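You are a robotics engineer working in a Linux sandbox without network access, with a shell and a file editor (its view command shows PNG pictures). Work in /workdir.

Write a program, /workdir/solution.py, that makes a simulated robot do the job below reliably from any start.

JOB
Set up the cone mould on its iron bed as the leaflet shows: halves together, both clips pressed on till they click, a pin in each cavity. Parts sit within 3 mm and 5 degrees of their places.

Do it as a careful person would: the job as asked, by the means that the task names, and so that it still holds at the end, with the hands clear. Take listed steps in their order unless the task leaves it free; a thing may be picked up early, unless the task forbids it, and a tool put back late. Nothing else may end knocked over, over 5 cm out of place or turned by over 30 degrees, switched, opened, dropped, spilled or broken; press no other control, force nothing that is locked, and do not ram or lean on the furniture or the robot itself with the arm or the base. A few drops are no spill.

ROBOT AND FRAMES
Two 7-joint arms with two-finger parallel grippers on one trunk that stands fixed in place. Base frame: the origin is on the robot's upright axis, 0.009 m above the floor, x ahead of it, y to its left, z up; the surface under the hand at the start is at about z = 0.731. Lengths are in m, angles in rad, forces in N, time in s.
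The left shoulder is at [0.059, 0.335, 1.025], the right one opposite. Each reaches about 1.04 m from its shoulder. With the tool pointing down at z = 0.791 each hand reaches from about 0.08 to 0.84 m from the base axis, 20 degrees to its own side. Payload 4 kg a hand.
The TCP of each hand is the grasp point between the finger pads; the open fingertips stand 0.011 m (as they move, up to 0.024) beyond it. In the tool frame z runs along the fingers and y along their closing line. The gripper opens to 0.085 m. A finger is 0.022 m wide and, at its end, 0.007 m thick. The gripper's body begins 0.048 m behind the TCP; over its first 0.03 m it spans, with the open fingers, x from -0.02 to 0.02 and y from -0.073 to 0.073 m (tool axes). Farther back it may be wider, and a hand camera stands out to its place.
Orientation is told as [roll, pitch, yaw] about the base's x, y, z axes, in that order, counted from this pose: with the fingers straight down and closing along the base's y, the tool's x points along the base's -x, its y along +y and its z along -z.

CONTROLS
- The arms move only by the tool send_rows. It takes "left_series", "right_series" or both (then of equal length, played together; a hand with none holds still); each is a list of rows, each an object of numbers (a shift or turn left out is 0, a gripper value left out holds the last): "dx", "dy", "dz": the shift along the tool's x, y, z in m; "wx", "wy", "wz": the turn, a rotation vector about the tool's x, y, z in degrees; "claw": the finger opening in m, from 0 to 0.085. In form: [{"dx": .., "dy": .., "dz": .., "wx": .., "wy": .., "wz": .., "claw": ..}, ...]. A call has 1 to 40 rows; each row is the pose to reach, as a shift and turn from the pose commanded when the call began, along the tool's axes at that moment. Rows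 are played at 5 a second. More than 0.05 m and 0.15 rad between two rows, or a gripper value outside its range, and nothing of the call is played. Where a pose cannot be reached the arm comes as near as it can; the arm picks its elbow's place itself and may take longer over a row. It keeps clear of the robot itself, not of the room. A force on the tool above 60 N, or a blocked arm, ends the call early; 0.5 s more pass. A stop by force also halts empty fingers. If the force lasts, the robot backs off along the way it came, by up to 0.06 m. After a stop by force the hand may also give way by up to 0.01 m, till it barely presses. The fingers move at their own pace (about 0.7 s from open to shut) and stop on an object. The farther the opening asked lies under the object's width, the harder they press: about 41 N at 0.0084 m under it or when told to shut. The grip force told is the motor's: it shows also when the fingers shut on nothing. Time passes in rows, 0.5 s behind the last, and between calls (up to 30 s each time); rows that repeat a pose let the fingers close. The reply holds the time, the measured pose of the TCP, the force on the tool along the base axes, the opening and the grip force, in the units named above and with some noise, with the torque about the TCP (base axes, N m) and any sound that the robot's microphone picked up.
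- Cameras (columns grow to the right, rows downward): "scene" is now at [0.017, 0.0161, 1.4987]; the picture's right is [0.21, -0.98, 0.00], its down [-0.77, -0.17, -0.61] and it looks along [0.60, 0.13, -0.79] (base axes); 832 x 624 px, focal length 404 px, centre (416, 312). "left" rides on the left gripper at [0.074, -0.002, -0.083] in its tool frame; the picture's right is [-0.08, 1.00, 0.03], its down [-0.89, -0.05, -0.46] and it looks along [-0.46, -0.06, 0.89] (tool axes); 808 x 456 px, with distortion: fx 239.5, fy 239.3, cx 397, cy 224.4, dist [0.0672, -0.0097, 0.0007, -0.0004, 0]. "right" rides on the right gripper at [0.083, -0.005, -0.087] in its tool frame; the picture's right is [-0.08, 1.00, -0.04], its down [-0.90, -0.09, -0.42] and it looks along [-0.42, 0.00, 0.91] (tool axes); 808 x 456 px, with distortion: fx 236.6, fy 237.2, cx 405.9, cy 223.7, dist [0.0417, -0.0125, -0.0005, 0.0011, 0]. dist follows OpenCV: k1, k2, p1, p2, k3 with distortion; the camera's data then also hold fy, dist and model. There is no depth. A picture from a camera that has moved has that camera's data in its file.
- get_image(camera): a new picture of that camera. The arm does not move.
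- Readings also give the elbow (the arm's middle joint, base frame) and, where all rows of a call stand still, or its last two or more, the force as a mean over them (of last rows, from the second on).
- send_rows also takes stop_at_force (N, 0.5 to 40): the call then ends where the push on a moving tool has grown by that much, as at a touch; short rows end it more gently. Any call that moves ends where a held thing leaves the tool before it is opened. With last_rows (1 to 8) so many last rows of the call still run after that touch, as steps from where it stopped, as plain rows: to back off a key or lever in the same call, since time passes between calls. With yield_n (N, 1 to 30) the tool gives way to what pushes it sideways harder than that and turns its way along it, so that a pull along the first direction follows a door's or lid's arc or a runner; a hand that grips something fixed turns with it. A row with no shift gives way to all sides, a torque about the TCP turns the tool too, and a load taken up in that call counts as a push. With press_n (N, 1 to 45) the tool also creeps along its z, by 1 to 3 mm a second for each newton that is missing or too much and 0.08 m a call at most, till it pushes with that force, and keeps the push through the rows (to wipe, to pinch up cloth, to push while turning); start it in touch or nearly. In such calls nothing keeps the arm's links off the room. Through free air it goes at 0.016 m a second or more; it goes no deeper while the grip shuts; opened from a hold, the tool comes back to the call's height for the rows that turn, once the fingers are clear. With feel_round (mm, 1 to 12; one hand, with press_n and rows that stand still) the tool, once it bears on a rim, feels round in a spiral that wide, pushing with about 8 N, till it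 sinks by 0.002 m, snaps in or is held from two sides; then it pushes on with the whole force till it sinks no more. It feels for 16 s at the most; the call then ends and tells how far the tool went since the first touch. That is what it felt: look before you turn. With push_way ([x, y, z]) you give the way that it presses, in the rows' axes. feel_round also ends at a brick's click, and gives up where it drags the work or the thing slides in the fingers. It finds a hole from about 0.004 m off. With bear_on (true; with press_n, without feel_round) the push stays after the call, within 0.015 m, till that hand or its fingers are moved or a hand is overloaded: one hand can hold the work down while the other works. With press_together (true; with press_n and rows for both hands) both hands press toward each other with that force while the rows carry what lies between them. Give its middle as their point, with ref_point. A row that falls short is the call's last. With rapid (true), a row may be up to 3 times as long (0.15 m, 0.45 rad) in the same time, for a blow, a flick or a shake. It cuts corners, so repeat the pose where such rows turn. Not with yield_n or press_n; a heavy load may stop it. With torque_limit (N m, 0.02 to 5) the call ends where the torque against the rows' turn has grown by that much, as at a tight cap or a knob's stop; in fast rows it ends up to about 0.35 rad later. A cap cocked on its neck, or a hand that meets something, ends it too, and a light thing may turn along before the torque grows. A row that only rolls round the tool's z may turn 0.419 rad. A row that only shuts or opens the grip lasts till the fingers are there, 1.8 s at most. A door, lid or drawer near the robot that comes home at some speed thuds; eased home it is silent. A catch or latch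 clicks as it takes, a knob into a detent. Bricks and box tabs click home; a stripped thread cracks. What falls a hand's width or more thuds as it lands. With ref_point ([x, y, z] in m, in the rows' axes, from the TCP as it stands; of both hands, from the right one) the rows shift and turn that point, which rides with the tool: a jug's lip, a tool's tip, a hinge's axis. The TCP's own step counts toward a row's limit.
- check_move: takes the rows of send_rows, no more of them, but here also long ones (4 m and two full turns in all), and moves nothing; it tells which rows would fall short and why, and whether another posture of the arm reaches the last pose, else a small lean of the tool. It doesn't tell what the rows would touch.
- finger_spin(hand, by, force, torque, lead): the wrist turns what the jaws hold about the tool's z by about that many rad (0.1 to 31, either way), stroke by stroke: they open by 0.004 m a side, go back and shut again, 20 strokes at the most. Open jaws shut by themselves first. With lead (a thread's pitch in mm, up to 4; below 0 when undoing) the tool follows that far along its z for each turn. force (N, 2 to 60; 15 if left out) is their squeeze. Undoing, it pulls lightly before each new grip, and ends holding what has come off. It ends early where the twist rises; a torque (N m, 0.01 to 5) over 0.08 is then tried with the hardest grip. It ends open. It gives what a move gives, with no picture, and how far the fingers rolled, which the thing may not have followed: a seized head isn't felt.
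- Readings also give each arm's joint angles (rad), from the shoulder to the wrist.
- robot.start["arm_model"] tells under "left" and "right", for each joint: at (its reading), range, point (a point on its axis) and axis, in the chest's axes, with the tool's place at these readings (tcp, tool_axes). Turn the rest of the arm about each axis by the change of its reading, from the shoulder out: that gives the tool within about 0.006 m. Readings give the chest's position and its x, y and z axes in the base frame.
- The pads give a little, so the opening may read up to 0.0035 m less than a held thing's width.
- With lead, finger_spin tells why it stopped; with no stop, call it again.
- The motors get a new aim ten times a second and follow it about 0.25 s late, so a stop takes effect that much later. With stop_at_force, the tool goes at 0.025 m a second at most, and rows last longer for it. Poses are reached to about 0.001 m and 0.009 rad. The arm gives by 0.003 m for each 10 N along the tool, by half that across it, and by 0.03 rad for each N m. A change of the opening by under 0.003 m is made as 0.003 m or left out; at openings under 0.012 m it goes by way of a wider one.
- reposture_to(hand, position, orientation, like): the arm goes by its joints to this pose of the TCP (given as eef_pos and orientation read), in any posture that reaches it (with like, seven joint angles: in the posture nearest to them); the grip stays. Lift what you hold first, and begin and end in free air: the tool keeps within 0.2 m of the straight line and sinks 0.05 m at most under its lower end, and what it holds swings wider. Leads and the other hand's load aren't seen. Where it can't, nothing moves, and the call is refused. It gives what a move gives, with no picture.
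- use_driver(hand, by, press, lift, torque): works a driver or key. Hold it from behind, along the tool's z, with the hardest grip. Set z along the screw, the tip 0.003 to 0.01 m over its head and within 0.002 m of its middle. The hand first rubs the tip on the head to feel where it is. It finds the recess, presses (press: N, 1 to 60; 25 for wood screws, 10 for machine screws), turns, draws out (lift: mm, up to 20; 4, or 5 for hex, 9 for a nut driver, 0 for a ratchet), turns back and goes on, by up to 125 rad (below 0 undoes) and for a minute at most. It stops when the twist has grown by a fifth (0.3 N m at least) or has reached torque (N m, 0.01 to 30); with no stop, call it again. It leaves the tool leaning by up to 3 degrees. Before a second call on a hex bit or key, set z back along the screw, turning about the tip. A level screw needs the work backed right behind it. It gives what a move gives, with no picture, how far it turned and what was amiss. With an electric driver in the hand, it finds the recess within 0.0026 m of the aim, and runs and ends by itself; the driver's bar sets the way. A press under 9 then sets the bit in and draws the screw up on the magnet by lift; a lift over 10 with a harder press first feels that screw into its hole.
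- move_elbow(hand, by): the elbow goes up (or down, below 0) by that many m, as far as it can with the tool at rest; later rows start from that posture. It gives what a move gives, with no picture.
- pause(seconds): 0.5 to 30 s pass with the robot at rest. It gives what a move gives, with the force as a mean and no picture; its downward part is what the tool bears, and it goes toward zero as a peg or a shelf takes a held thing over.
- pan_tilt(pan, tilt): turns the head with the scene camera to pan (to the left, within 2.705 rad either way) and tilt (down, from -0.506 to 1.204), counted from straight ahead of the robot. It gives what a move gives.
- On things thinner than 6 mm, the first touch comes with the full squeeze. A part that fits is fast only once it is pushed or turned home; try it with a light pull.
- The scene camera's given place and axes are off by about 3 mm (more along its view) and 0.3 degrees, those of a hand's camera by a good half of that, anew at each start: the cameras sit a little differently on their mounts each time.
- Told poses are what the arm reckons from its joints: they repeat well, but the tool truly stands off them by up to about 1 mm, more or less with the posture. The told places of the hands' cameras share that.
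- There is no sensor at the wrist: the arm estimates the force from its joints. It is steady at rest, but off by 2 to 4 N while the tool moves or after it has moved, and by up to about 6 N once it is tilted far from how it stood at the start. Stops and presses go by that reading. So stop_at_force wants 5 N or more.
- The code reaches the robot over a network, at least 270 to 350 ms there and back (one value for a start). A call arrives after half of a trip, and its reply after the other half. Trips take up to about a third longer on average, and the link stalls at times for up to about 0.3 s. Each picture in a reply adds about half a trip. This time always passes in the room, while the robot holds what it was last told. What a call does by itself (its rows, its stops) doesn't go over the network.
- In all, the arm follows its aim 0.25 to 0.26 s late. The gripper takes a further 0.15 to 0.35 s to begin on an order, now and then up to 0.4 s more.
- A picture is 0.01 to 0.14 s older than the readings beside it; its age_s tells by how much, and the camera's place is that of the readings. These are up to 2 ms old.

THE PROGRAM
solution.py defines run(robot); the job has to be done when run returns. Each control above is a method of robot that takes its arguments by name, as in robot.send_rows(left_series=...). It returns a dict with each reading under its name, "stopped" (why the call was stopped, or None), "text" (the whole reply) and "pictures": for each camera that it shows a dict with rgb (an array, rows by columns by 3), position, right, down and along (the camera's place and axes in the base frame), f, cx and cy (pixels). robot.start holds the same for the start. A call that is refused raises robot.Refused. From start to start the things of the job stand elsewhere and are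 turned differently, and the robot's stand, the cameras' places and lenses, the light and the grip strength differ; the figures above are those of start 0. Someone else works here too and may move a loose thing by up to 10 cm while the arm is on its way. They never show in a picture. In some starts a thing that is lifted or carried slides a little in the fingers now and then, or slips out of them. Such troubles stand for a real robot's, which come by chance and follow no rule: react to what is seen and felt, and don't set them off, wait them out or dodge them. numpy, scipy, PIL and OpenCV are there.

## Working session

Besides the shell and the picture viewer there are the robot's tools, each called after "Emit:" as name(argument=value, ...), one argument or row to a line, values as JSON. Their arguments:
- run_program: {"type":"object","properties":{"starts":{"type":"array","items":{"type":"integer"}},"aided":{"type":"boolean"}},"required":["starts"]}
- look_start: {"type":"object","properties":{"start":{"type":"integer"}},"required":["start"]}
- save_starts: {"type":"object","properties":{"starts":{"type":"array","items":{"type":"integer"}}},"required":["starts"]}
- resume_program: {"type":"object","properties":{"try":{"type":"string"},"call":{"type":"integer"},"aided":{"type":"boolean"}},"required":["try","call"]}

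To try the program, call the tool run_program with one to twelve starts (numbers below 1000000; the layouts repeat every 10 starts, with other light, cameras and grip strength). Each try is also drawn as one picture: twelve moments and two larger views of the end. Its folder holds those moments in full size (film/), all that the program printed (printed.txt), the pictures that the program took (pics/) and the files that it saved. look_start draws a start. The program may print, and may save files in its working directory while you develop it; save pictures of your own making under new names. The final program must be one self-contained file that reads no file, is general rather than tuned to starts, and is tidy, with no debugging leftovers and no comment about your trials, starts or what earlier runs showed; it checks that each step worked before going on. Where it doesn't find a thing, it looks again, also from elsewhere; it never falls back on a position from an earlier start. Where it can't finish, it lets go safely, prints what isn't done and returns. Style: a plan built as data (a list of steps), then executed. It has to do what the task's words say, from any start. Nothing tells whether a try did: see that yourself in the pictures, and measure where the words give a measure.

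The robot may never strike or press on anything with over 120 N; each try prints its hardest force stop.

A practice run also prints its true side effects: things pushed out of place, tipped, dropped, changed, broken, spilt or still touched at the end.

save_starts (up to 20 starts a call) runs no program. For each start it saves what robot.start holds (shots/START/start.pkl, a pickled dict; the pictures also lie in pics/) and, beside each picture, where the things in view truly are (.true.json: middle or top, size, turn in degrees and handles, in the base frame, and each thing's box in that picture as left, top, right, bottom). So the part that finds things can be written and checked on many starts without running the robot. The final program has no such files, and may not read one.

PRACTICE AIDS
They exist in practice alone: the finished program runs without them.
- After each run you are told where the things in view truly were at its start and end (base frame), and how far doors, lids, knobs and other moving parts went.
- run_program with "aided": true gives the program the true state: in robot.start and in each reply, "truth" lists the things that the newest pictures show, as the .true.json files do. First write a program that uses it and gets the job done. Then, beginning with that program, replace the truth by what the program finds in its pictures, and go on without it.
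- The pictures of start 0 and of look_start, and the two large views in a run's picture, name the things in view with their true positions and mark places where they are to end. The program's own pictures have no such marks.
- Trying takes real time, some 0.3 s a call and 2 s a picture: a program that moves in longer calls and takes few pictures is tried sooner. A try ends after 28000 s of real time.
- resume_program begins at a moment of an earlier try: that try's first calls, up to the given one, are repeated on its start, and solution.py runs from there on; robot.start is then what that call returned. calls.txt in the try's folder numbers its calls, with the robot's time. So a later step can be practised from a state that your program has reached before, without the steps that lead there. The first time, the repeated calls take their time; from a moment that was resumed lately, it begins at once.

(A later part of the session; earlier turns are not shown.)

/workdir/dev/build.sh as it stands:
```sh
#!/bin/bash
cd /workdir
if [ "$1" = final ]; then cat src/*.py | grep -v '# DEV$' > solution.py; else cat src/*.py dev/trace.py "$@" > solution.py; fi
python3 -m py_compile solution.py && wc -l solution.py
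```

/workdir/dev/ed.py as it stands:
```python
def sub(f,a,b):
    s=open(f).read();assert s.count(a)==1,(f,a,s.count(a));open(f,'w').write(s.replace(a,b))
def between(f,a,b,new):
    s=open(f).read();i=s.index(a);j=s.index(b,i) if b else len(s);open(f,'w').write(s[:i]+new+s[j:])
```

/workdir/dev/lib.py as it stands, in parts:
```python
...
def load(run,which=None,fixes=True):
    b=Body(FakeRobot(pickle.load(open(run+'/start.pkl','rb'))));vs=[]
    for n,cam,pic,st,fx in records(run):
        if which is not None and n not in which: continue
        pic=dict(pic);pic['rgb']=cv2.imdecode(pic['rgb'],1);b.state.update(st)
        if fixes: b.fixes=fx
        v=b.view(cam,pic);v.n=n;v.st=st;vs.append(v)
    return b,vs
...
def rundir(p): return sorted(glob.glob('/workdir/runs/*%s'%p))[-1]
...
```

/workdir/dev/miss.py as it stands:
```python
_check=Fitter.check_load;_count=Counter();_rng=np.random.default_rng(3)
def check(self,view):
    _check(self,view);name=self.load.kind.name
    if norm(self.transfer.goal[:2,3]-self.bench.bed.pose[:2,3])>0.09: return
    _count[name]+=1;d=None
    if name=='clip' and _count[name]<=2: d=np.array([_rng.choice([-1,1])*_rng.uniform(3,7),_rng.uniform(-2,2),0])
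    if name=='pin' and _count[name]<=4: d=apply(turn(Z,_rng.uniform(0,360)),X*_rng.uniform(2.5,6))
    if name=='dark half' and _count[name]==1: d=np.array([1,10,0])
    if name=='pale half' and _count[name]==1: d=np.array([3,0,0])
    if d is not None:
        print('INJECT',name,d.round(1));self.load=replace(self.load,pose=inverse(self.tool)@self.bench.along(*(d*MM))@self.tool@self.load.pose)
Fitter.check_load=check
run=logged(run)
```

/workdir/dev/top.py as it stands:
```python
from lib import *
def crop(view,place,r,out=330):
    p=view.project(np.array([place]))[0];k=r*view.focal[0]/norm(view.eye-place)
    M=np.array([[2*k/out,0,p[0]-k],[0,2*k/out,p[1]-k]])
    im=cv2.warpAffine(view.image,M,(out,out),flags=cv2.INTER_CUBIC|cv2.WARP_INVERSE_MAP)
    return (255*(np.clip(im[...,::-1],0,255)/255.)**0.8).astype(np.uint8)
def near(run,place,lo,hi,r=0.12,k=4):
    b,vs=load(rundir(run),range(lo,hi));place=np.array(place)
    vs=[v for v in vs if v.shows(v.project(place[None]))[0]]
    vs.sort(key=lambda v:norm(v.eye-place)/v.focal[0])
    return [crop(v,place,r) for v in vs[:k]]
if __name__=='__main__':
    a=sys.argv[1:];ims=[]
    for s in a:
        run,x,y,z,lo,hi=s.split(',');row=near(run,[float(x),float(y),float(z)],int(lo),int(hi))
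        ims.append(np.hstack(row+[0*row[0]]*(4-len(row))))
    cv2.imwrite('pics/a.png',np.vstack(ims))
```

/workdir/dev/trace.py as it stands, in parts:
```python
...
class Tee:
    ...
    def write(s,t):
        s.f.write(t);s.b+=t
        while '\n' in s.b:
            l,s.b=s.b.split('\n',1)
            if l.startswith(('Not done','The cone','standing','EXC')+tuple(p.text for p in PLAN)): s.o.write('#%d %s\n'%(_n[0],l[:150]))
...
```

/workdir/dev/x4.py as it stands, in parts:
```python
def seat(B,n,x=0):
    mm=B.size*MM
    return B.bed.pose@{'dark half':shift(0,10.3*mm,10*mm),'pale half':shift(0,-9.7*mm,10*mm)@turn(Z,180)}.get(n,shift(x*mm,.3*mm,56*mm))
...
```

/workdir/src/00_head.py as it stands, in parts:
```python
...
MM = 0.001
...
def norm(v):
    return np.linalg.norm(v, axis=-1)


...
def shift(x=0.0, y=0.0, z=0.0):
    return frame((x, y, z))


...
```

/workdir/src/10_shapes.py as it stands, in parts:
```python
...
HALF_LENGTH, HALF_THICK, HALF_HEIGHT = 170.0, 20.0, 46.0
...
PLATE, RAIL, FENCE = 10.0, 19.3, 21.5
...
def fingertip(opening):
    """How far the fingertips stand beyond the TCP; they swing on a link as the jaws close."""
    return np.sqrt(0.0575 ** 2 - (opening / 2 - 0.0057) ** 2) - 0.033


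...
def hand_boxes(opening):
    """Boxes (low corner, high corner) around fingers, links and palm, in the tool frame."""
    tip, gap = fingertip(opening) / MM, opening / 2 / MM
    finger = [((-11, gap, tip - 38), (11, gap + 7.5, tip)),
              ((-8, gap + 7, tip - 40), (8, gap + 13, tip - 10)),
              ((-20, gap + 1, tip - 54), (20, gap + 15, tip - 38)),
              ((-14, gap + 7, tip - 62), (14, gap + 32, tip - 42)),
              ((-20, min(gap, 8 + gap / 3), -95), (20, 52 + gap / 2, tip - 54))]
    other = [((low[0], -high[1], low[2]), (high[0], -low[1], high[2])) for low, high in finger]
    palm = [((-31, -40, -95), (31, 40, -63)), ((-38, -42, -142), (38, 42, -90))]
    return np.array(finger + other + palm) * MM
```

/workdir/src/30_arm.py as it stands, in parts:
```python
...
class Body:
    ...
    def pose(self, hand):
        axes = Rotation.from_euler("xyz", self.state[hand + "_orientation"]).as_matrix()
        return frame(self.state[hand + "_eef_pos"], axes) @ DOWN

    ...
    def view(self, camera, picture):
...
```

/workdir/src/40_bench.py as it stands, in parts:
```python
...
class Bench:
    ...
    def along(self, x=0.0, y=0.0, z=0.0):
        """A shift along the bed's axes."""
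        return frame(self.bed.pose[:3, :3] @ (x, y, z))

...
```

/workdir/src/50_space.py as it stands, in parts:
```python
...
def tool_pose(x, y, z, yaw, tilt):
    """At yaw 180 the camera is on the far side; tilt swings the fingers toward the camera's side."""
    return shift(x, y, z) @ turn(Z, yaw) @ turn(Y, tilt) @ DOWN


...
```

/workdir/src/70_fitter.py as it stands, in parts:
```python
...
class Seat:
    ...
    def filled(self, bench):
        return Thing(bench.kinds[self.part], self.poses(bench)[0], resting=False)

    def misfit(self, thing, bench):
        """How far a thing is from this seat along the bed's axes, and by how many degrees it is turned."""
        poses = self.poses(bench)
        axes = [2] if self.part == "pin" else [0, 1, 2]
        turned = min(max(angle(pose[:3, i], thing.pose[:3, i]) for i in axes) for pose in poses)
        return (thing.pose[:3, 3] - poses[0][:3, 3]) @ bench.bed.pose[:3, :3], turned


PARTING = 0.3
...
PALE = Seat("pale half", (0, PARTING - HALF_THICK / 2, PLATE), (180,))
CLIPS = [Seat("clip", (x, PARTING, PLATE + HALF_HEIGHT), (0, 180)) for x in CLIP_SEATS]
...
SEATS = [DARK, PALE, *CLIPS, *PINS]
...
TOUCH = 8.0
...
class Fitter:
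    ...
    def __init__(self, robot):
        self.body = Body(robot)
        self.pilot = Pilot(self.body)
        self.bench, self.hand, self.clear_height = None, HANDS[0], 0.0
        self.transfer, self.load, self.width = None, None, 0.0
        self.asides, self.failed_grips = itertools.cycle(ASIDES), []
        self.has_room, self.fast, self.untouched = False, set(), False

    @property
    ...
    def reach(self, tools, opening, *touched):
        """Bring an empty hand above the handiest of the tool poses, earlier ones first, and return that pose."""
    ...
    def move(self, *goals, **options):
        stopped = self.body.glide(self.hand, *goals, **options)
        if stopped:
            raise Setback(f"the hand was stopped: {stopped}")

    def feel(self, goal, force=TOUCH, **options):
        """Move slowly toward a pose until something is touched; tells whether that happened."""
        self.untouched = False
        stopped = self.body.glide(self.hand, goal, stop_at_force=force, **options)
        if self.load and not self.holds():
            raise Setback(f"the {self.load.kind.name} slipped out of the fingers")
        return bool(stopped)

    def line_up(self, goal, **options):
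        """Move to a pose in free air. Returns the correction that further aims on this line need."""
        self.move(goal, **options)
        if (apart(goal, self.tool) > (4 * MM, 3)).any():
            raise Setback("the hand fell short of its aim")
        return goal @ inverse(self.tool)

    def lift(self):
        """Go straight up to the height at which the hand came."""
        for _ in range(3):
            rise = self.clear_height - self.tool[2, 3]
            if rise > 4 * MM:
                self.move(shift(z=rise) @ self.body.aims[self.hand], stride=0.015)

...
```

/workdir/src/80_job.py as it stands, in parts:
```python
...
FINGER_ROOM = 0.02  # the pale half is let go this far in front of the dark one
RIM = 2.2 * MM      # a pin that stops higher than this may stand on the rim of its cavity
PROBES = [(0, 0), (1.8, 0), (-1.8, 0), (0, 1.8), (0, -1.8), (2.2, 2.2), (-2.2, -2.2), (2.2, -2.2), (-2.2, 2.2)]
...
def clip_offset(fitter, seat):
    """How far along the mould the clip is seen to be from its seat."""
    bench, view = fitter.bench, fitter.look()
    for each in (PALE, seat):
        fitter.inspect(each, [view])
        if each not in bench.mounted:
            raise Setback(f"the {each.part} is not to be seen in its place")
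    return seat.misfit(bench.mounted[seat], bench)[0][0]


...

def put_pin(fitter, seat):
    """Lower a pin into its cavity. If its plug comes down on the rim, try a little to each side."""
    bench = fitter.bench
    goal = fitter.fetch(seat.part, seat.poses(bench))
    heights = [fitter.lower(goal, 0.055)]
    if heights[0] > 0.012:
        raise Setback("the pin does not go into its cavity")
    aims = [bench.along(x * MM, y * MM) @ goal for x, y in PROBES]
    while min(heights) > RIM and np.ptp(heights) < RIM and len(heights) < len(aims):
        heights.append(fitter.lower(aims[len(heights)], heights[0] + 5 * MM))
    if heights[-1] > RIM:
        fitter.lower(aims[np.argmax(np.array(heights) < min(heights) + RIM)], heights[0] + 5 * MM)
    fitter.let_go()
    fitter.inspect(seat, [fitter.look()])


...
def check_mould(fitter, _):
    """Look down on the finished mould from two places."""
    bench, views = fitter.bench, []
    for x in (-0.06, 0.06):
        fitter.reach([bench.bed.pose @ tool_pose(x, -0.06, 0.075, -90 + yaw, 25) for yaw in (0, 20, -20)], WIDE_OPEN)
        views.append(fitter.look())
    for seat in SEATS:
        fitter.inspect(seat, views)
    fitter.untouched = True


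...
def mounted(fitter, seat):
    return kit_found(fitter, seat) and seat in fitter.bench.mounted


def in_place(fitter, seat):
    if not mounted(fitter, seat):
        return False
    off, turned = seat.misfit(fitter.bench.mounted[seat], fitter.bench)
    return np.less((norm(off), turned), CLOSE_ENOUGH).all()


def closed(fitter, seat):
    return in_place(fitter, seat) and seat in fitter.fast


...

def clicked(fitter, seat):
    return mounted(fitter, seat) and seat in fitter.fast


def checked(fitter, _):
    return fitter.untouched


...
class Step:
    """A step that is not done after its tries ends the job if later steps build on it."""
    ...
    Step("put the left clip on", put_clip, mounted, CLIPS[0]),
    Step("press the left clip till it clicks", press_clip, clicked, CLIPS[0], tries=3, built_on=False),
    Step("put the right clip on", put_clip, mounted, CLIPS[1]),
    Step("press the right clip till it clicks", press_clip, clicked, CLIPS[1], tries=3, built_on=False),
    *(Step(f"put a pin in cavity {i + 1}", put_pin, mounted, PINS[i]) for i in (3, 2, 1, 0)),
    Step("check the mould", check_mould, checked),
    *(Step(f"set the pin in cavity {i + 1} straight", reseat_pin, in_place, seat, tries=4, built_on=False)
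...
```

Emit:
run_program(
  starts=[41,42],
)

```text
start 41: the program ran to its end; ended at 1039 s after 420 calls; force stops 0; side effects: none; picture: runs/017_start41/film.png
truly, at the start (base frame, m): dark mould half middle [0.457, 0.092, 0.754], turned -95.0 degrees; pale mould half middle [0.675, -0.144, 0.754], turned -117.0 degrees; piercing pin middle [0.689, 0.32, 0.746], turned 127.0 degrees; piercing pin middle [0.497, 0.326, 0.746], turned 148.0 degrees; piercing pin middle [0.63, 0.134, 0.746], turned 81.0 degrees; piercing pin middle [0.584, 0.198, 0.746], turned 88.0 degrees; red spring clip middle [0.735, -0.006, 0.739], turned 95.0 degrees; red spring clip middle [0.51, -0.144, 0.739], turned -89.0 degrees; burr spindle middle [0.68, -0.449, 0.805], turned -92.0 degrees; ring burr middle [0.498, -0.469, 0.743], turned -144.0 degrees; mould leaflet middle [0.909, -0.038, 0.869], turned -97.0 degrees; powder drawer middle [0.598, -0.533, 0.748], turned -54.0 degrees
truly, at the end (base frame, m): dark mould half middle [0.639, -0.011, 0.764], turned -92.0 degrees; pale mould half middle [0.623, -0.011, 0.764], turned -92.0 degrees; piercing pin middle [0.633, -0.026, 0.778], turned 72.0 degrees; piercing pin middle [0.631, -0.057, 0.778], turned 75.0 degrees; piercing pin middle [0.634, 0.004, 0.778], turned 72.0 degrees; piercing pin middle [0.636, 0.034, 0.778], turned 10.0 degrees; red spring clip middle [0.636, 0.062, 0.773], turned 88.0 degrees; red spring clip middle [0.63, -0.083, 0.773], turned -93.0 degrees; ring burr middle [0.498, -0.469, 0.743], turned -144.0 degrees; powder drawer middle [0.598, -0.533, 0.748], turned -54.0 degrees
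#51 stand the pale half in front of it: the pale half does not come down on the bed
#149 press the left clip till it clicks: it has not worked
#187 put the right clip on: the clip is no longer where it was
#420 The cone mould is set up.

start 42: the program ran to its end; ended at 755 s after 308 calls; force stops 0; side effects: none; picture: runs/017_start42/film.png
truly, at the start (base frame, m): dark mould half middle [0.465, -0.27, 0.762], turned 18.0 degrees; pale mould half middle [0.735, 0.054, 0.762], turned -57.0 degrees; piercing pin middle [0.487, -0.036, 0.754], turned -156.0 degrees; piercing pin middle [0.929, 0.168, 0.754], turned 81.0 degrees; piercing pin middle [0.518, 0.054, 0.754], turned 5.0 degrees; piercing pin middle [0.752, -0.093, 0.754], turned 10.0 degrees; red spring clip middle [0.63, -0.273, 0.747], turned -155.0 degrees; red spring clip middle [0.608, -0.392, 0.747], turned 19.0 degrees; ring burr middle [0.546, -0.49, 0.75], turned -119.0 degrees; burr spindle middle [0.696, -0.535, 0.815], turned -93.0 degrees; powder drawer middle [0.539, -0.619, 0.756], turned -146.0 degrees; brass hopper middle [0.799, -0.64, 0.767], turned -102.0 degrees
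truly, at the end (base frame, m): dark mould half middle [0.655, -0.099, 0.772], turned -93.0 degrees; pale mould half middle [0.639, -0.098, 0.772], turned -93.0 degrees; piercing pin middle [0.648, -0.113, 0.787], turned 71.0 degrees; piercing pin middle [0.651, -0.052, 0.787], turned 72.0 degrees; piercing pin middle [0.646, -0.145, 0.787], turned 87.0 degrees; piercing pin middle [0.65, -0.082, 0.787], turned 71.0 degrees; red spring clip middle [0.653, -0.024, 0.781], turned -93.0 degrees; red spring clip middle [0.646, -0.173, 0.781], turned -93.0 degrees; ring burr middle [0.546, -0.49, 0.75], turned -119.0 degrees; powder drawer middle [0.539, -0.619, 0.756], turned -146.0 degrees
#24 stand the dark half on the bed: the jaws missed the dark half
#308 The cone mould is set up.
```

```bash
cd /workdir && sed -n '/STEP stand the dark/,/#52 /p' runs/017_start41/log.txt | cut -c1-140; echo ....; sed -n '/#118 /,/#150 /p' runs/017_start41/log.txt | cut -c1-140; echo; sed -n '/^stock/,/missed/p' runs/017_start42/log.txt | head -20| cut -c1-160; grep -n '^stock' runs/017_start42/log.txt | cut -c1-120
```

```text
STEP stand the dark half on the bed
CARRY dark half [0.462 0.092 0.753]>[ 0.644 -0.012  0.74 ] 0.5 r c[ 0 32] o24 tilt 0>0 az -5>88 g0.0
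   #18 63 send r 24 [462.   90.9 843.1] e[-0.  -0.7  0.1] F [ 0 -1  1] w85.1
   #19 image right
seen dark half q0.78 [0.4 0.1]
   #20 65 send r 6 [462.   91.1 813.1] e[ 0.1 -0.1 -0. ] F [ 0 -1  1] w43.2
   #21 68 send r 3 [462.   91.2 778.2] e[ 0.2 -0.1  0. ] F [ 0 -2  3] w43.2 stop_=8.0
   #22 70 send r 3 [462.1  91.2 778.5] e[ 0.3 -0.1  0.3] F [ 0 -2  3] w19.5
   #23 72 send r 6 [462.   91.5 843.1] e[0.2 0.2 0.3] F [ 0 -1  0] w19.5
   #24 75 send r 9 [644.  -11.6 852.2] e[0.1 0.1 0.1] F [ 0 -1 -1] w19.5
   #25 image right
load q0.73 [ 0.4 -0.6 -0.5] 0.3 q0.73 [ 0.4 -0.5 -0.6] 0.6
INJECT dark half [ 1 10  0]
   #26 78 send r 7 [568.9  -7.7 818.6] e[-0.3  0.   0.3] F [ 1 -2 -1] w19.5
   #27 80 send r 3 [569.2  -7.6 788.1] e[-0.4  0.1  0. ] F [ 1 -2  1] w19.5 stop_=8.0
   #28 84 send r 4 [635.4 -11.2 788.1] e[-0.9 -1.   0. ] F [-3 -3  0] w19.5 stop_=12
   #29 86 send r 4 [636.1 -11.3 788. ] e[-0.2 -1.1  2.9] F [-4 -4  5] w19.5 stop_=6
   #30 88 send r 3 [636.2 -11.3 788. ] e[-0.1 -1.1  2.9] F [-2 -2  0] w24.1
   #31 90 send r 6 [636.5 -10.5 849.5] e[ 0.2 -0.3  0.2] F [ 0 -1  0] w24.1
   #32 92 send r 3 [636.4 -10.4 849.2] e[ 0.1 -0.2 -0.1] F [ 0 -1  0] w84.8
   #33 image right
inspect dark half q0.85 [-0.3 -7.7  1.7] 0.7
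STEP push the dark half against the fence
   #34 97 send r 9 [672.1 -13.1 831.6] e[-0.2 -0.2  0.6] F [0 0 0] w84.8
   #35 98 repo r  [672.3 -13.6 830.6]  F [ 1 -1  1] w84.8
   #36 100 send r 2 [658.5 -12.4 821.3] e[-0.1 -0.1  0.3] F [1 0 2] w84.8
   #37 103 send r 3 [658.6 -12.3 765.1] e[-0.2  0.1 -0.5] F [1 0 2] w84.8 stop_=8.0
   #38 105 send r 7 [672.3 -13.1 765.1] e[-2.2  0.  -0.5] F [-4 -1  2] w85.1 stop_=25
   #39 106 send r 2 [666.4 -12.8 765.6] e[-0.1 -0.  -0. ] F [ 2 -1  2] w84.8
   #40 108 send r 6 [666.8 -12.5 830.6] e[ 0.3  0.3 -0. ] F [ 1 -1  0] w84.8
   #41 image right
inspect dark half q0.74 [ 0.9 -0.8  0.4] 0.1
STEP stand the pale half in front of it
CARRY pale half [ 0.676 -0.144  0.753]>[ 0.604 -0.01   0.74 ] 0.6 r c[ 0 32] o24 tilt -0>0 az -27>88 g0.0
   #42 114 send r 9 [ 675.5 -143.1  842.7] e[-0.3  0.5 -0.1] F [-1  0  0] w84.8
   #43 image right
seen pale half q0.83 [0.9 0.1]
   #44 117 send r 6 [ 674.7 -144.5  812.9] e[-0.6 -0.2  0. ] F [-1 -1  0] w43.9
   #45 120 send r 3 [ 675.4 -144.5  778. ] e[-0.5 -0.4  0.2] F [ 1 -1  2] w43.9 stop_=8.0
   #46 122 send r 3 [ 675.5 -144.6  778.3] e[-0.4 -0.5  0.5] F [ 1 -1  0] w19.5
   #47 124 send r 6 [ 676.1 -143.6  842.8] e[0.2 0.5 0.6] F [ 1 -3 -1] w19.5
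   #48 127 send r 11 [604.5 -10.2 852.5] e[ 0.1 -0.1  0.4] F [0 0 0] w19.5
   #49 image right
load q0.70 [ 0.8 -0.3 -0.5] 0.4 q0.66 [ 2.  -0.4 -1.6] 0.3
INJECT pale half [3 0 0]
   #50 129 send r 4 [578.8  -5.9 818.8] e[-0.5  0.2  0.5] F [ 1 -1  0] w19.5
   #51 132 send r 3 [580.7  -6.  792.7] e[1.  0.4 4.8] F [ 0 -2  2] w19.5 stop_=8.0 stopped in row 3 (right hand): TOUCH stopped in row 3 (r
stand the pale half in front of it: the pale half does not come down on the bed
   #52 134 send r 5 [580.6  -5.9 852.6] e[-0.1  0.1  0.1] F [ 0  0 -1] w19.5
....
   #118 302 send l 3 [635.6  83.6 784.3] e[-0.4 -0.3 -0.1] F [ 2 -1  2] w56.4
   #119 304 send l 6 [636.1  84.  850.5] e[0.1 0.1 0.1] F [3 0 0] w56.4
   #120 306 send l 3 [636.1  84.  850.4] e[ 0.1  0.1 -0. ] F [3 0 0] w85.1
STEP press the left clip till it clicks
   #121 316 send l 36 [ 329.7  309.8 1080.2] e[-0.3 -0.2  0.2] F [2 0 0] w85.1
   #122 318 repo l  [ 330.2  309.8 1080.2]  F [ 1 -1  0] w85.1
   #123 324 send r 25 [636.   61.9 857.4] e[-0.1  0.  -0.2] F [-1 -1  0] w85.1
   #124 326 repo r  [636.1  61.7 857.6]  F [ 0  0 -2] w85.1
   #125 image right
inspect pale half q0.82 [ 1.3 -1.2  0.3] 0.4
inspect clip q0.48 [-6.8 -0.5  2.3] 1.6
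   #126 328 send r 5 [636.6  69.  817.4] e[ 0.2  0.3 -0.2] F [ 0 -1  1] w58.4
   #127 330 send r 2 [635.9  68.7 793. ] e[-0.2  0.2  0.1] F [0 0 1] w58.4 stop_=8.0
   #128 332 send r 3 [636.   68.8 793.4] e[-0.1  0.3  0.5] F [-1  0  2] w44.6
   #129 335 send r 8 [635.7  61.9 793.1] e[-0.1  0.2 -0.3] F [0 1 0] w44.6 stop_=8.0
   #130 337 send r 3 [635.6  62.  793.1] e[-0.2  0.3 -0.3] F [0 1 0] w84.8
   #131 339 send r 6 [636.   61.8 857.9] e[0.2 0.1 0. ] F [0 0 0] w84.8
   #132 image right
inspect pale half q0.81 [ 1.8 -1.1  0.2] 0.3
inspect clip q0.55 [-2.5 -0.6  5.2] 0.8
   #133 342 send r 5 [636.2  64.1 817.5] e[ 0.  -0.3 -0.1] F [ 1 -3  1] w58.1
   #134 344 send r 2 [636.2  64.9 792.6] e[ 0.1  0.2 -0.2] F [ 2 -2  1] w58.1 stop_=8.0
   #135 346 send r 3 [636.3  65.  792.8] e[0.2 0.3 0. ] F [ 2 -2  1] w44.6
   #136 347 send r 4 [635.9  62.2 792.9] e[-0.1  0.  -0.4] F [0 1 1] w44.6 stop_=8.0
   #137 349 send r 3 [635.9  62.3 793. ] e[-0.1  0.1 -0.3] F [0 1 1] w85.1
   #138 351 send r 6 [636.6  62.4 857.6] e[ 0.6  0.2 -0.3] F [ 0  0 -1] w85.1
   #139 354 send r 3 [636.2  62.3 857.7] e[ 0.2  0.1 -0.2] F [ 0 -1  2] w0.0
   #140 355 send r 3 [636.   61.9 826.8] e[-0.1  0.  -0.3] F [ 1 -1  1] w0.0
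   #141 359 send r 14 [636.2  62.3 812.7] e[0.  0.4 4.3] F [-1 -1  2] w0.0 stop_=6 stopped in row 14 (right hand): TOUCH stopped in row 14 (
   #142 361 send r 5 [636.7  62.6 812.2] e[ 0.5  0.3 -0.5] F [-4 -3 12] w0.0 press=12
   #143 362 send r 5 [637.1  63.  812.1] e[ 0.9  0.7 -0.6] F [-5 -4 19] w0.0 press=18
   #144 364 send r 5 [637.1  63.  812.1] e[ 0.9  0.7 -0.6] F [-7 -5 23] w0.0 press=24
   #145 366 send r 5 [637.7  63.2 811.9] e[ 1.5  0.9 -0.8] F [-10  -7  31] w0.0 press=31
   #146 368 send r 5 [637.8  63.3 811.8] e[ 1.6  1.  -0.9] F [-13  -9  39] w0.0 press=38
   #147 370 send r 5 [638.   63.5 811.8] e[ 1.8  1.2 -0.9] F [-16 -11  45] w0.0 press=45
   #148 372 send r 5 [636.3  61.9 822.6] e[  0.1  -0.4 -35.9] F [0 0 1] w0.0
   #149 373 send r 4 [636.8  62.  857.7] e[0.5 0.1 0.1] F [-1 -1  1] w0.0
press the left clip till it clicks: it has not worked
   #150 380 send r 25 [ 329.6 -420.  1080.6] e[-0.4 -0.   0.6] F [ 2 -1  1] w0.0

stock 4s pale q0.79 [0.734 0.054 0.761] | dark q0.82 [ 0.463 -0.265  0.762] | clip q0.63 [ 0.61  -0.39   0.747] | clip q0.65 [ 0.625 -0.275  0.747] | pin q0.73 
STEP make room around the bed
STEP stand the dark half on the bed
CARRY dark half [ 0.463 -0.265  0.762]>[ 0.661 -0.098  0.749] 0.7 r c[ 0 33] o24 tilt -15>-15 az -161>87 g0.0
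   #18 60 send r 13 [ 466.8 -263.8  851.6] e[ 0.4 -0.  -0.7] F [-1  1 -1] w85.0
   #19 63 repo r  [ 466.2 -263.8  852.4]  F [-1  2 -3] w85.0
   #20 image right
seen dark half q0.78 [0.6 0.1]
   #21 66 send r 7 [ 467.3 -263.6  822.1] e[ 0.4 -0.   0. ] F [-1  1 -2] w44.5
   #22 68 send r 3 [ 466.  -263.2  787.2] e[-0.4  0.3  0.1] F [-1  4 -2] w44.5 stop_=8.0
   #23 70 send r 3 [ 466.  -263.2  787.2] e[-0.4  0.3  0.1] F [-1  4 -2] w9.0
   #24 72 send r 3 [ 466.  -263.2  787.2] e[-0.4  0.3  0.1] F [-1  4 -2] w44.9
stand the dark half on the bed: the jaws missed the dark half
stock 3s pale q0.79 [0.735 0.054 0.761] | dark q0.78 [ 0.451 -0.34   0.763] | clip q0.65 [ 0.625 -0.275  0.747] | clip q0.63 [ 0.61  -0.39   0.747] | pin q0.72 
STEP make room around the bed
STEP stand the dark half on the bed
CARRY dark half [ 0.451 -0.34   0.763]>[ 0.661 -0.098  0.749] 0.7 r c[ 0 33] o24 tilt -15>-15 az -161>87 g0.0
   #43 118 send r 11 [ 454.6 -338.1  852.3] e[-0.   0.3 -0.1] F [-2  1 -2] w84.6
   #44 121 repo r  [ 454.1 -338.2  852.8]  F [-1  2 -1] w84.6
   #45 image right
19:stock 4s pale q0.79 [0.734 0.054 0.761] | dark q0.82 [ 0.463 -0.265  0.762] | clip q0.63 [ 0.61  -0.39   0.747] | cli
51:stock 3s pale q0.79 [0.735 0.054 0.761] | dark q0.78 [ 0.451 -0.34   0.763] | clip q0.65 [ 0.625 -0.275  0.747] | cli
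```

```bash
cd /workdir && sed -n '/STEP push the halves/,/#119 /p' runs/017_start41/log.txt | grep -v 'repo\|image' | cut -c1-140; echo ...; sed -n '/#163 /,/#182 /p' runs/017_start41/log.txt | cut -c1-140; grep -n 'heard' runs/017_start41/log.txt | cut -c1-140; cat > dev/top2.py <<'E'
from top import *
run,x,y,z,r=sys.argv[1:6];b,vs=load(rundir(run),list(map(int,sys.argv[6:])))
cv2.imwrite('pics/a.png',np.hstack([crop(v,np.array([x,y,z],float),float(r),min(500,1400//len(vs))) for v in vs]))
E
python3 dev/top2.py 017_start41 0.636 0.062 0.78 0.05 125 132 $(grep -A6 'STEP press the left' runs/017_start41/log.txt | grep image | tail -1 | sed 's/.*#\([0-9]*\).*/\1/')
```

```text
STEP push the halves together
   #93 230 send r 9 [652.4 -11.7 831.5] e[-0.4  0.4  0.5] F [ 0 -2  2] w85.1
   #94 231 send r 2 [626.5 -11.1 820.6] e[-0.2 -0.1 -0.4] F [ 2 -2  2] w85.1
   #95 234 send r 3 [627.  -10.7 766. ] e[ 0.   0.2 -0.3] F [ 1 -2  2] w85.1 stop_=8.0
   #96 237 send r 11 [653.2 -12.2 765.4] e[-1.8 -0.3 -1. ] F [-5 -2  2] w85.1 stop_=25
   #97 238 send r 2 [647.3 -11.5 766.3] e[ 0.2  0.1 -0.1] F [0 0 1] w85.1
   #98 240 send r 4 [634.5 -11.7 779.5] e[ 0.  -0.3  0.5] F [ 0 -1  0] w85.1 stop_=8.0
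   #99 246 send r 3 [633.4 -11.5 779. ] e[-1.1 -0.1  0. ] F [-1 -2  1] w39.3
   #100 249 send r 3 [634.5 -11.7 778.8] e[ 0.  -0.3 -0.2] F [ 0 -1  1] w85.1
   #101 250 send r 5 [634.5 -10.8 831.8] e[0.  0.6 0.1] F [ 0 -1 -2] w85.1
inspect dark half q0.83 [ 0.4 -1.   2.4] 0.4
inspect pale half q0.70 [-1.  -1.1  0.1] 0.2
STEP put the left clip on
CARRY clip [ 0.735 -0.002  0.738]>[0.636 0.062 0.784] 2.5 l c[ 0 -6] o24 tilt -30>60 az -85>-92 g0.8
   #103 261 send r 31 [ 330.3 -419.7 1080.5] e[0.3 0.3 0.5] F [1 0 0] w85.1
   #105 272 send l 40 [ 855.4    5.8 1067.7] e[-0.1 -0.6 -0.3] F [2 0 1] w85.1
   #106 276 send l 13 [734.1   7.1 820.4] e[-0.3 -0.9 -0.3] F [ 3 -1  0] w85.1
seen clip q0.63 [0.7 0.3]
   #108 279 send l 6 [733.1   7.3 790.7] e[-0.6 -0.7 -0. ] F [ 1 -1 -1] w68.3
   #109 281 send l 3 [734.    7.9 755.7] e[-0.3 -0.8 -0. ] F [ 2 -1  1] w68.3 stop_=8.0
   #110 284 send l 3 [733.1   7.5 755.8] e[-1.2 -1.2  0.1] F [2 0 0] w44.6
   #111 286 send l 6 [733.    8.  819.7] e[-1.3 -0.7 -0.6] F [ 2 -1  0] w44.6
   #112 292 send l 26 [635.8  78.9 849.4] e[-1.  -0.8 -0.8] F [ 3 -2  1] w44.6
load q0.60 [-0.4  0.  -0. ] 0.6 q0.65 [-1.3  0.1  0.2] 3.4
INJECT clip [3.9 1.2 0. ]
   #115 296 send l 4 [635.6  83.7 823. ] e[-0.1 -0.  -0.2] F [ 2 -1  1] w44.6
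   #116 299 send l 3 [635.6  84.1 788. ] e[-0.4  0.2 -0.4] F [ 2 -2  2] w44.6 stop_=8.0
   #117 300 send l 5 [635.8  83.7 786.6] e[-0.2 -0.2  2.2] F [ 1 -1  6] w44.6 stop_=8.0
   #118 302 send l 3 [635.6  83.6 784.3] e[-0.4 -0.3 -0.1] F [ 2 -1  2] w56.4
   #119 304 send l 6 [636.1  84.  850.5] e[0.1 0.1 0.1] F [3 0 0] w56.4
STEP push the halves together
   #400 985 send r 18 [653.2 -12.  831.4] e[0.4 0.1 0.4] F [-1 -1  1] w85.1
   #402 988 send r 2 [641.2 -11.7 821.2] e[-0.1 -0.1  0.2] F [1 1 1] w85.1
   #403 991 send r 3 [641.3 -11.5 767.2] e[-0.1  0.1  1.5] F [-1 -2  5] w85.1 stop_=8.0
   #404 993 send r 6 [652.5 -10.7 769.4] e[-2.3  1.4  3.7] F [-6 -3  9] w85.1 stop_=25
   #405 994 send r 2 [646.2 -10.9 767.7] e[-0.6  0.9  2. ] F [ 1 -1  6] w85.1
   #406 996 send r 4 [634.3 -11.5 778.4] e[-0.2 -0.1 -0.6] F [ 0 -1  1] w85.1 stop_=8.0
   #407 1002 send r 3 [633.4 -11.2 779.7] e[-1.1  0.2  0.7] F [-2 -2  1] w39.3
   #408 1004 send r 3 [634.5 -11.5 779.2] e[ 0.  -0.1  0.2] F [ 1 -1  1] w85.1
   #409 1006 send r 5 [634.5 -11.6 830.9] e[ 0.  -0.2  0.5] F [0 0 1] w85.1
inspect dark half q0.60 [-0.9 -1.1  1.3] 0.4
inspect pale half q0.72 [ 1.7 -1.3 -0.1] 0.1
STEP check the mould
   #411 1014 send r 23 [ 329.5 -419.8 1079.8] e[-0.5  0.2 -0.2] F [ 1 -1  0] w85.1
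   #413 1021 send l 17 [576.5  50.8 869.2] e[ 0.1 -0.3 -0.6] F [ 1 -1  0] w85.1
   #416 1028 send l 9 [571.3 -68.7 869. ] e[-0.2  0.1 -0.8] F [ 1  0 -1] w85.1
inspect dark half q0.65 [-1.1 -1.   1.3] 0.4
inspect pale half q0.60 [-1.2 -1.5 -0.3] 1.2
inspect clip q0.70 [-0.1  0.9  1.9] 0.3
inspect clip q0.68 [0.9 0.9 0.7] 2.8
inspect pin q0.64 [0.4 1.6 0.8] 1.1
inspect pin q0.71 [-0.2  1.   1. ] 1.1
inspect pin q0.69 [0.3 0.7 1.1] 2.2
inspect pin q0.64 [ 0.7 -0.1  0.9] 3.0
   #419 1037 send l 20 [ 330.   310.5 1079.4] e[ 0.   0.5 -0.6] F [ 2 -1 -1] w85.1
The cone mould is set up.
...
   #163 400 send r 9 [ 379.4  -89.4 1040.1] e[-0.6  0.6  0.1] F [0 0 1] w84.8
   #164 image right
   #165 403 send r 9 [ 330.1 -419.3 1080. ] e[0.1 0.7 0. ] F [0 1 1] w84.8
inspect dark half q0.80 [-1.  -1.3  1.9] 0.4
inspect pale half q0.81 [-0.2 -0.5  0.4] 0.2
inspect clip q0.65 [2.8 0.1 0.3] 0.3
inspect clip q0.23 [ 3.4 -0.7 -2.4] 0.4
stock 2s clip q0.65 [ 0.51  -0.148  0.738] | pin q0.66 [0.501 0.333 0.743] | pin q0.66 [0.696 0.326 0.743] | pin q0.67 [0.593 0.198 0.743] |
STEP press the left clip till it clicks
   #166 414 send r 25 [636.4  61.9 857.7] e[-0.2  0.8  0.1] F [ 0 -1  1] w84.8
   #167 416 repo r  [636.6  60.6 857.3]  F [-2 -1  0] w84.8
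   #168 image right
inspect pale half q0.87 [ 0.5 -0.7  0.4] 0.1
inspect clip q0.68 [1.6 0.2 1.9] 1.3
   #169 419 send r 5 [636.5  59.5 817.8] e[-0.  -0.   0.2] F [ 0 -1  1] w58.1
   #170 421 send r 2 [636.5  59.7 792.7] e[-0.2  0.1  0.2] F [1 1 2] w58.1 stop_=8.0
   #171 423 send r 3 [636.4  59.8 792.5] e[-0.3  0.2  0. ] F [1 0 1] w44.6
   #172 424 send r 3 [636.4  61.2 792.4] e[-0.4 -0.  -0.6] F [1 0 1] w44.6 stop_=8.0
   #173 426 send r 3 [636.5  61.2 792.5] e[-0.3 -0.  -0.5] F [0 0 0] w85.1
   #174 428 send r 6 [637.1  61.6 857.9] e[0.3 0.4 0.1] F [ 0 -2 -2] w85.1
   #175 image right
inspect pale half q0.84 [ 0.6 -0.9  0.5] 0.2
inspect clip q0.59 [0.7 0.  2. ] 0.3
   #176 431 send r 3 [637.   61.6 857.5] e[ 0.2  0.4 -0.3] F [ 0 -2 -2] w0.0
   #177 432 send r 3 [636.2  61.2 826.9] e[-0.4  0.1 -0.2] F [ 0 -2  0] w0.0
   #178 436 send r 14 [637.1  61.8 812.5] e[0.2 0.7 4.2] F [-1 -1  3] w0.0 stop_=6 stopped in row 13 (right hand): TOUCH stopped in row 13 (
   #179 438 send r 5 [637.2  61.7 812.3] e[ 0.1 -0.1 -0.2] F [-4 -2 12] w0.0 press=12
   #180 440 send r 5 [637.4  61.8 812.2] e[ 0.3  0.  -0.3] F [-5 -2 18] w0.0 press=18
   #181 441 send r 5 [636.8  63.8 812.3] e[-0.3  2.  -0.2] F [-7 -4 23] w0.0 press=24 heard: snap heard
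   #182 443 send r 4 [636.7  60.9 838.1] e[ -0.4  -0.9 -19.4] F [-1 -1  0] w0.0
231:   #181 441 send r 5 [636.8  63.8 812.3] e[-0.3  2.  -0.2] F [-7 -4 23] w0.0 press=24 heard: snap heard
328:   #255 614 send r 5 [630.4 -83.5 812.1] e[ 0.4  0.1 -1.9] F [-11  -5  32] w0.0 press=31 heard: snap heard
```

View /workdir/pics/a.png

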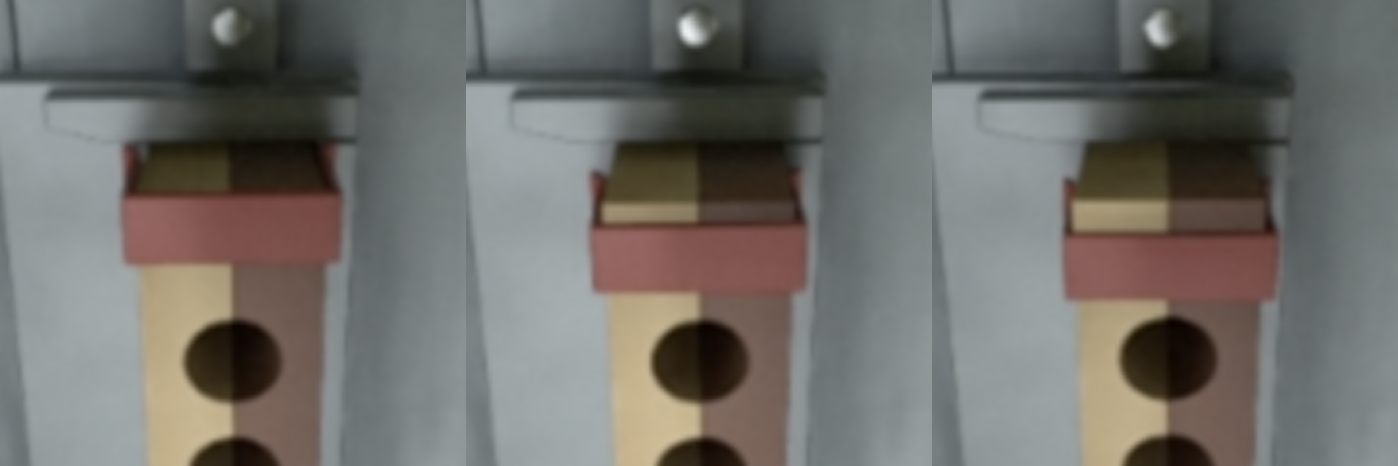

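```bash
cd /workdir && cat > dev/ex18.py <<'E'
import glob,re,sys,numpy as np
np.set_printoptions(precision=1,suppress=True)
from collections import defaultdict
D=defaultdict(list)
for r in sorted(glob.glob('runs/'+sys.argv[1])):
    step='';pale=np.zeros(3)
    for l in open(r+'/log.txt'):
        if l.startswith('STEP'): step=' '.join(l.split()[1:3])
        if l.startswith('stock') or ': ' in l and not l.startswith(' '): step='other'
        m=re.match(r'inspect (.*) q(\S+) \[(.*)\] (\S+)',l)
        if m and float(m[2])>0.41:
            v=np.array(m[3].split(),float)
            if m[1]=='pale half': pale=v*(1,1,0)
            if abs(v[1])<6: D[step,m[1]].append([*v,float(m[4]),*(v+pale*('half' not in m[1]))[:2]])
for k in sorted(D):
    a=np.array(D[k]);print(k,len(a),'mean',a.mean(0),'sd',a.std(0),'max',np.abs(a).max(0)[:4],'norm %.1f'%np.linalg.norm(a[:,:3],axis=1).max())
E
python3 dev/ex18.py '01[2346]*'
```

```text
('check the', 'clip') 30 mean [-0.4  0.3 -0.2  1.3 -0.5 -0.3] sd [1.7 0.7 2.5 1.1 1.7 1. ] max [ 9.4  3.2 12.9  7. ] norm 16.3
('check the', 'dark half') 15 mean [-0.3 -0.  -0.1  0.6 -0.3 -0. ] sd [0.5 0.9 0.5 0.6 0.5 0.9] max [0.9 1.7 0.9 2.1] norm 1.9
('check the', 'pale half') 15 mean [-0.1 -0.6 -0.2  0.3 -0.1 -0.6] sd [0.5 0.8 0.8 0.2 0.5 0.8] max [0.8 2.1 2.1 0.7] norm 2.2
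('check the', 'pin') 60 mean [ 0.1 -0.2  0.1  1.5 -0.1 -0.8] sd [2.4 0.7 1.1 3.6 2.4 1.2] max [17.7  1.4  5.9 28.8] norm 18.7
('other', 'clip') 87 mean [ 0.1  0.2  0.   1.1 -0.2 -0.5] sd [0.3 0.3 0.5 0.6 0.5 0.5] max [0.9 1.  1.2 3.2] norm 1.3
('other', 'dark half') 65 mean [-0.2 -0.4 -0.1  0.6 -0.2 -0.4] sd [0.4 0.7 0.4 0.5 0.4 0.7] max [1.3 2.6 1.1 2.1] norm 2.6
('other', 'pale half') 54 mean [-0.2 -0.7 -0.1  0.3 -0.2 -0.7] sd [0.4 0.5 0.4 0.2 0.4 0.5] max [1.1 3.  0.9 0.9] norm 3.0
('other', 'pin') 72 mean [-0.1 -0.2  0.5  1.2 -0.6 -1.1] sd [0.8 0.6 1.1 0.6 0.9 0.8] max [2.5 1.4 4.3 3.5] norm 5.0
('press the', 'clip') 39 mean [-0.   0.4  1.6  2.6 -0.  -0.2] sd [1.  0.7 2.  3.7 1.2 0.8] max [ 4.1  1.8  8.7 24. ] norm 9.0
('press the', 'pale half') 39 mean [-0.  -0.6 -0.2  0.5 -0.  -0.6] sd [0.6 1.  0.6 0.3 0.6 1. ] max [1.2 3.1 1.9 1.4] norm 3.3
('push the', 'dark half') 20 mean [-0.3  0.2  0.2  0.5 -0.3  0.2] sd [0.7 0.3 0.5 0.4 0.7 0.3] max [1.9 1.  1.6 1.5] norm 1.9
('push the', 'pale half') 20 mean [ 0.1  0.  -0.   0.2  0.1  0. ] sd [0.6 0.4 0.4 0.2 0.6 0.4] max [1.1 0.7 1.2 0.8] norm 1.3
('put a', 'pin') 62 mean [-0.  -0.5  1.   0.9 -0.1 -1. ] sd [0.8 1.  1.8 0.8 0.8 1.2] max [3.7 2.8 6.4 5.6] norm 7.1
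('stand the', 'dark half') 18 mean [-0.2  0.   0.   0.3 -0.2  0. ] sd [0.6 0.8 0.4 0.2 0.6 0.8] max [1.3 1.9 1.  0.7] norm 1.9
```

```bash
cd /workdir && for r in runs/01[23467]*; do echo -n "${r:5} "; awk '/^STEP/{s=substr($2,1,2)} /^inspect pale/{gsub(/\[|\]/," "); if ($4>"q0.41") printf "%s%s ",s,$6}' $r/log.txt; echo; done | cut -c1-190
```

```text
012_start40 st-19.9 pu-0.5 pr-0.3 pr-1.1 pr-3.1 pu-0.7 ch-1.2 
012_start41 st-20.2 pu-19.6 pu-20. pu-19.9 pu-19.9 pu-19.9 pu-19.9 pu-20.2 
012_start44 st-19.9 pu-0.2 pr0.2 pr0.4 pu-0.8 pu-0.8 pu-0.9 pu-1.1 ch-1.2 
012_start45 st-19.6 pu-0.5 pr-1.1 pr-1.3 pr-3. pr-3.1 pu0.1 ch0.1 
013_start46 st-18.8 pu-0.2 pr-1.6 pr-0.6 pu-0.6 pu-1.1 pu-1. pu-1.1 pu-1.2 pu-0.9 pu-1. pu-1. 
013_start47 st-19.9 pu0.3 pu-0.2 pr-0.7 pr-0.6 pu-0.6 ch-0.9 pu-0.7 pu-0.5 pu-0.7 pu-0.7 pu-0.5 pu-0.9 
013_start48 st-19.2 pu0.6 pr0.2 pr-0.1 ch-1.3 
013_start49 st-19.9 pu0.4 pr-0.7 pr-0.6 pr-0.1 pr-0.5 pr-0. pr-0.4 pr-0.9 pr0. 
013_start51 st-19.4 pu-0.3 pr-0.5 pr-0.8 pr-0.4 pu-0.7 pu-0.8 pr-0.4 pu-0.6 pu-1.2 pu-0.9 pu-1. ch-0.5 
013_start52 st-20.4 pu-0.3 pr-0.4 pr-0.6 pu-0.9 ch-0.3 
013_start53 st-18.7 pu0.5 pr0.3 pr0.6 pr0.8 ch0.6 
014_start46 st-18.7 pu-0.1 pr-1.2 pr-2.5 pr-2.6 pu-2.1 pu-3. pu-0.2 pu-0.4 ch-0.5 
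014_start47 st-19.6 pu-0. pr-0.4 pr-0.6 pu-0.7 pu-0.4 pu-0.7 ch-0.8 
014_start49 st-19.1 pu0.3 pr-0. pr0.4 ch1.1 
016_start40 st-20.7 pu0.3 pr0.2 pu0.1 pr-0.4 pu-0.7 ch-0.9 
016_start45 st18.7 st18.9 st-19.9 pu-0.2 pr-0.5 pr-0.2 pu-0.5 pr-0.1 pu-0.7 ch-2.1 
016_start48 st20.3 st-20.1 pu0.1 pu-1.3 pu-1.3 pr-1.2 pr-0.1 pu-1.1 ch-1.3 
016_start53 st-19. pu0.7 pu0.1 pr0.3 pr0.2 pu0.1 pu-0.1 pu0.4 pu-0.1 ch0.7 
017_start41 st-20.1 pu-1.1 pr-1.2 pr-1.1 pr-0.5 pr-0.7 pr-0.9 pu-1. pr-1.1 pr-1.8 ch-5.5 pu-1.3 ch-1.5 
017_start42 st-20.1 pu-0.1 pr-1.1 pr-0.4 pr-0.2 pr-0.5 ch-1.7 
```

```bash
cd /workdir && python3 - <<'E'
import sys;sys.path.insert(0,'dev')
from ed import *
sub('src/10_shapes.py','palm = [((-31, -40, -95), (31, 40, -63)),','palm = [((-20, -24, -70), (20, 24, -48)), ((-31, -40, -95), (31, 40, -63)),')
f='src/70_fitter.py'
sub(f,'self.has_room, self.fast, self.untouched = False, set(), False','self.has_room, self.fast, self.since_touch = False, set(), set()')
sub(f,'self.untouched = False\n        stopped','self.since_touch.clear()\n        stopped')
f='src/80_job.py'
sub(f,'''    """How far along the mould the clip is seen to be from its seat."""''','''    """How far along the mould the clip is from its seat: where the line of sight meets the height at which it rests."""''')
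sub(f,'''    return seat.misfit(bench.mounted[seat], bench)[0][0]
''','''    clip, half = (each.misfit(bench.mounted[each], bench)[0] for each in (seat, PALE))
    sight = (bench.mounted[seat].pose[:3, 3] - view.eye) @ bench.bed.pose[:3, :3]
    return clip[0] - (clip[2] - half[2] - UNCLICKED) * sight[0] / sight[2]
''')
sub(f,'''RIM = 2.2 * MM      # a pin''','''UNCLICKED = 0.0012  # a clip rests this much higher before it has clicked
RIM = 0.0022        # a pin''')
sub(f,'''def put_pin(fitter, seat):''','''def push_mould(fitter, seat):
    """Push the clipped mould against the fence with the shut fingertips, the hand leaning away from the pins."""
    bench = fitter.bench
    face = bench.bed.pose @ shift(0, (PARTING - HALF_THICK) * bench.size * MM, (PLATE * bench.size + 10) * MM)
    end = fitter.reach([face @ tool_pose(0, 0, 0, yaw, tilt) @ shift(-np.sign(tilt) * 0.011, 0, -fingertip(0))
                        for yaw, tilt in ((-90, 20), (90, -20))], 0, bench.mounted[seat])
    start = bench.along(y=seat.misfit(bench.mounted[seat], bench)[0][1] - 0.01) @ end
    lag = fitter.line_up(shift(z=0.05) @ start, opening=0, dwell=5)
    fitter.move(lag @ start, stop_at_force=TOUCH)
    fitter.feel(lag @ bench.along(y=2 * MM) @ end, 15, stride=1.5 * MM)
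    fitter.move(bench.along(y=-8 * MM) @ fitter.body.aims[fitter.hand])
    fitter.lift()
    for each in filter(bench.mounted.get, SEATS):
        bench.mounted[each] = each.filled(bench)
    fitter.since_touch.add(push_mould)


def put_pin(fitter, seat):''')
sub(f,'fitter.untouched = True','fitter.since_touch.add(check_mould)')
sub(f,'''    return in_place(fitter, seat) and seat in fitter.fast
''','''    return fastened(fitter, seat) and (in_place(fitter, seat) or any(fastened(fitter, clip) for clip in CLIPS))
''')
sub(f,'''def clicked(fitter, seat):
    return mounted(fitter, seat) and seat in fitter.fast


def checked(fitter, _):
    return fitter.untouched
''','''def snug(fitter, _):
    return push_mould in fitter.since_touch


def checked(fitter, _):
    return check_mould in fitter.since_touch
''')
sub(f,'''def closed(fitter, seat):''','''def fastened(fitter, seat):
    return mounted(fitter, seat) and seat in fitter.fast


def closed(fitter, seat):''')
s=open(f).read().replace('press_clip, clicked,','press_clip, fastened,');open(f,'w').write(s)
sub(f,'''    *(Step(f"put a pin in''','''    Step("push the mould back to the fence", push_mould, in_place, PALE, tries=3, built_on=False),
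    *(Step(f"put a pin in''')
sub(f,'''    Step("check the mould"''','''    Step("settle the mould against the fence", push_mould, snug, PALE, tries=5, built_on=False),
    Step("check the mould"''')
E
dev/build.sh dev/miss.py
```

```text
2310 solution.py
```

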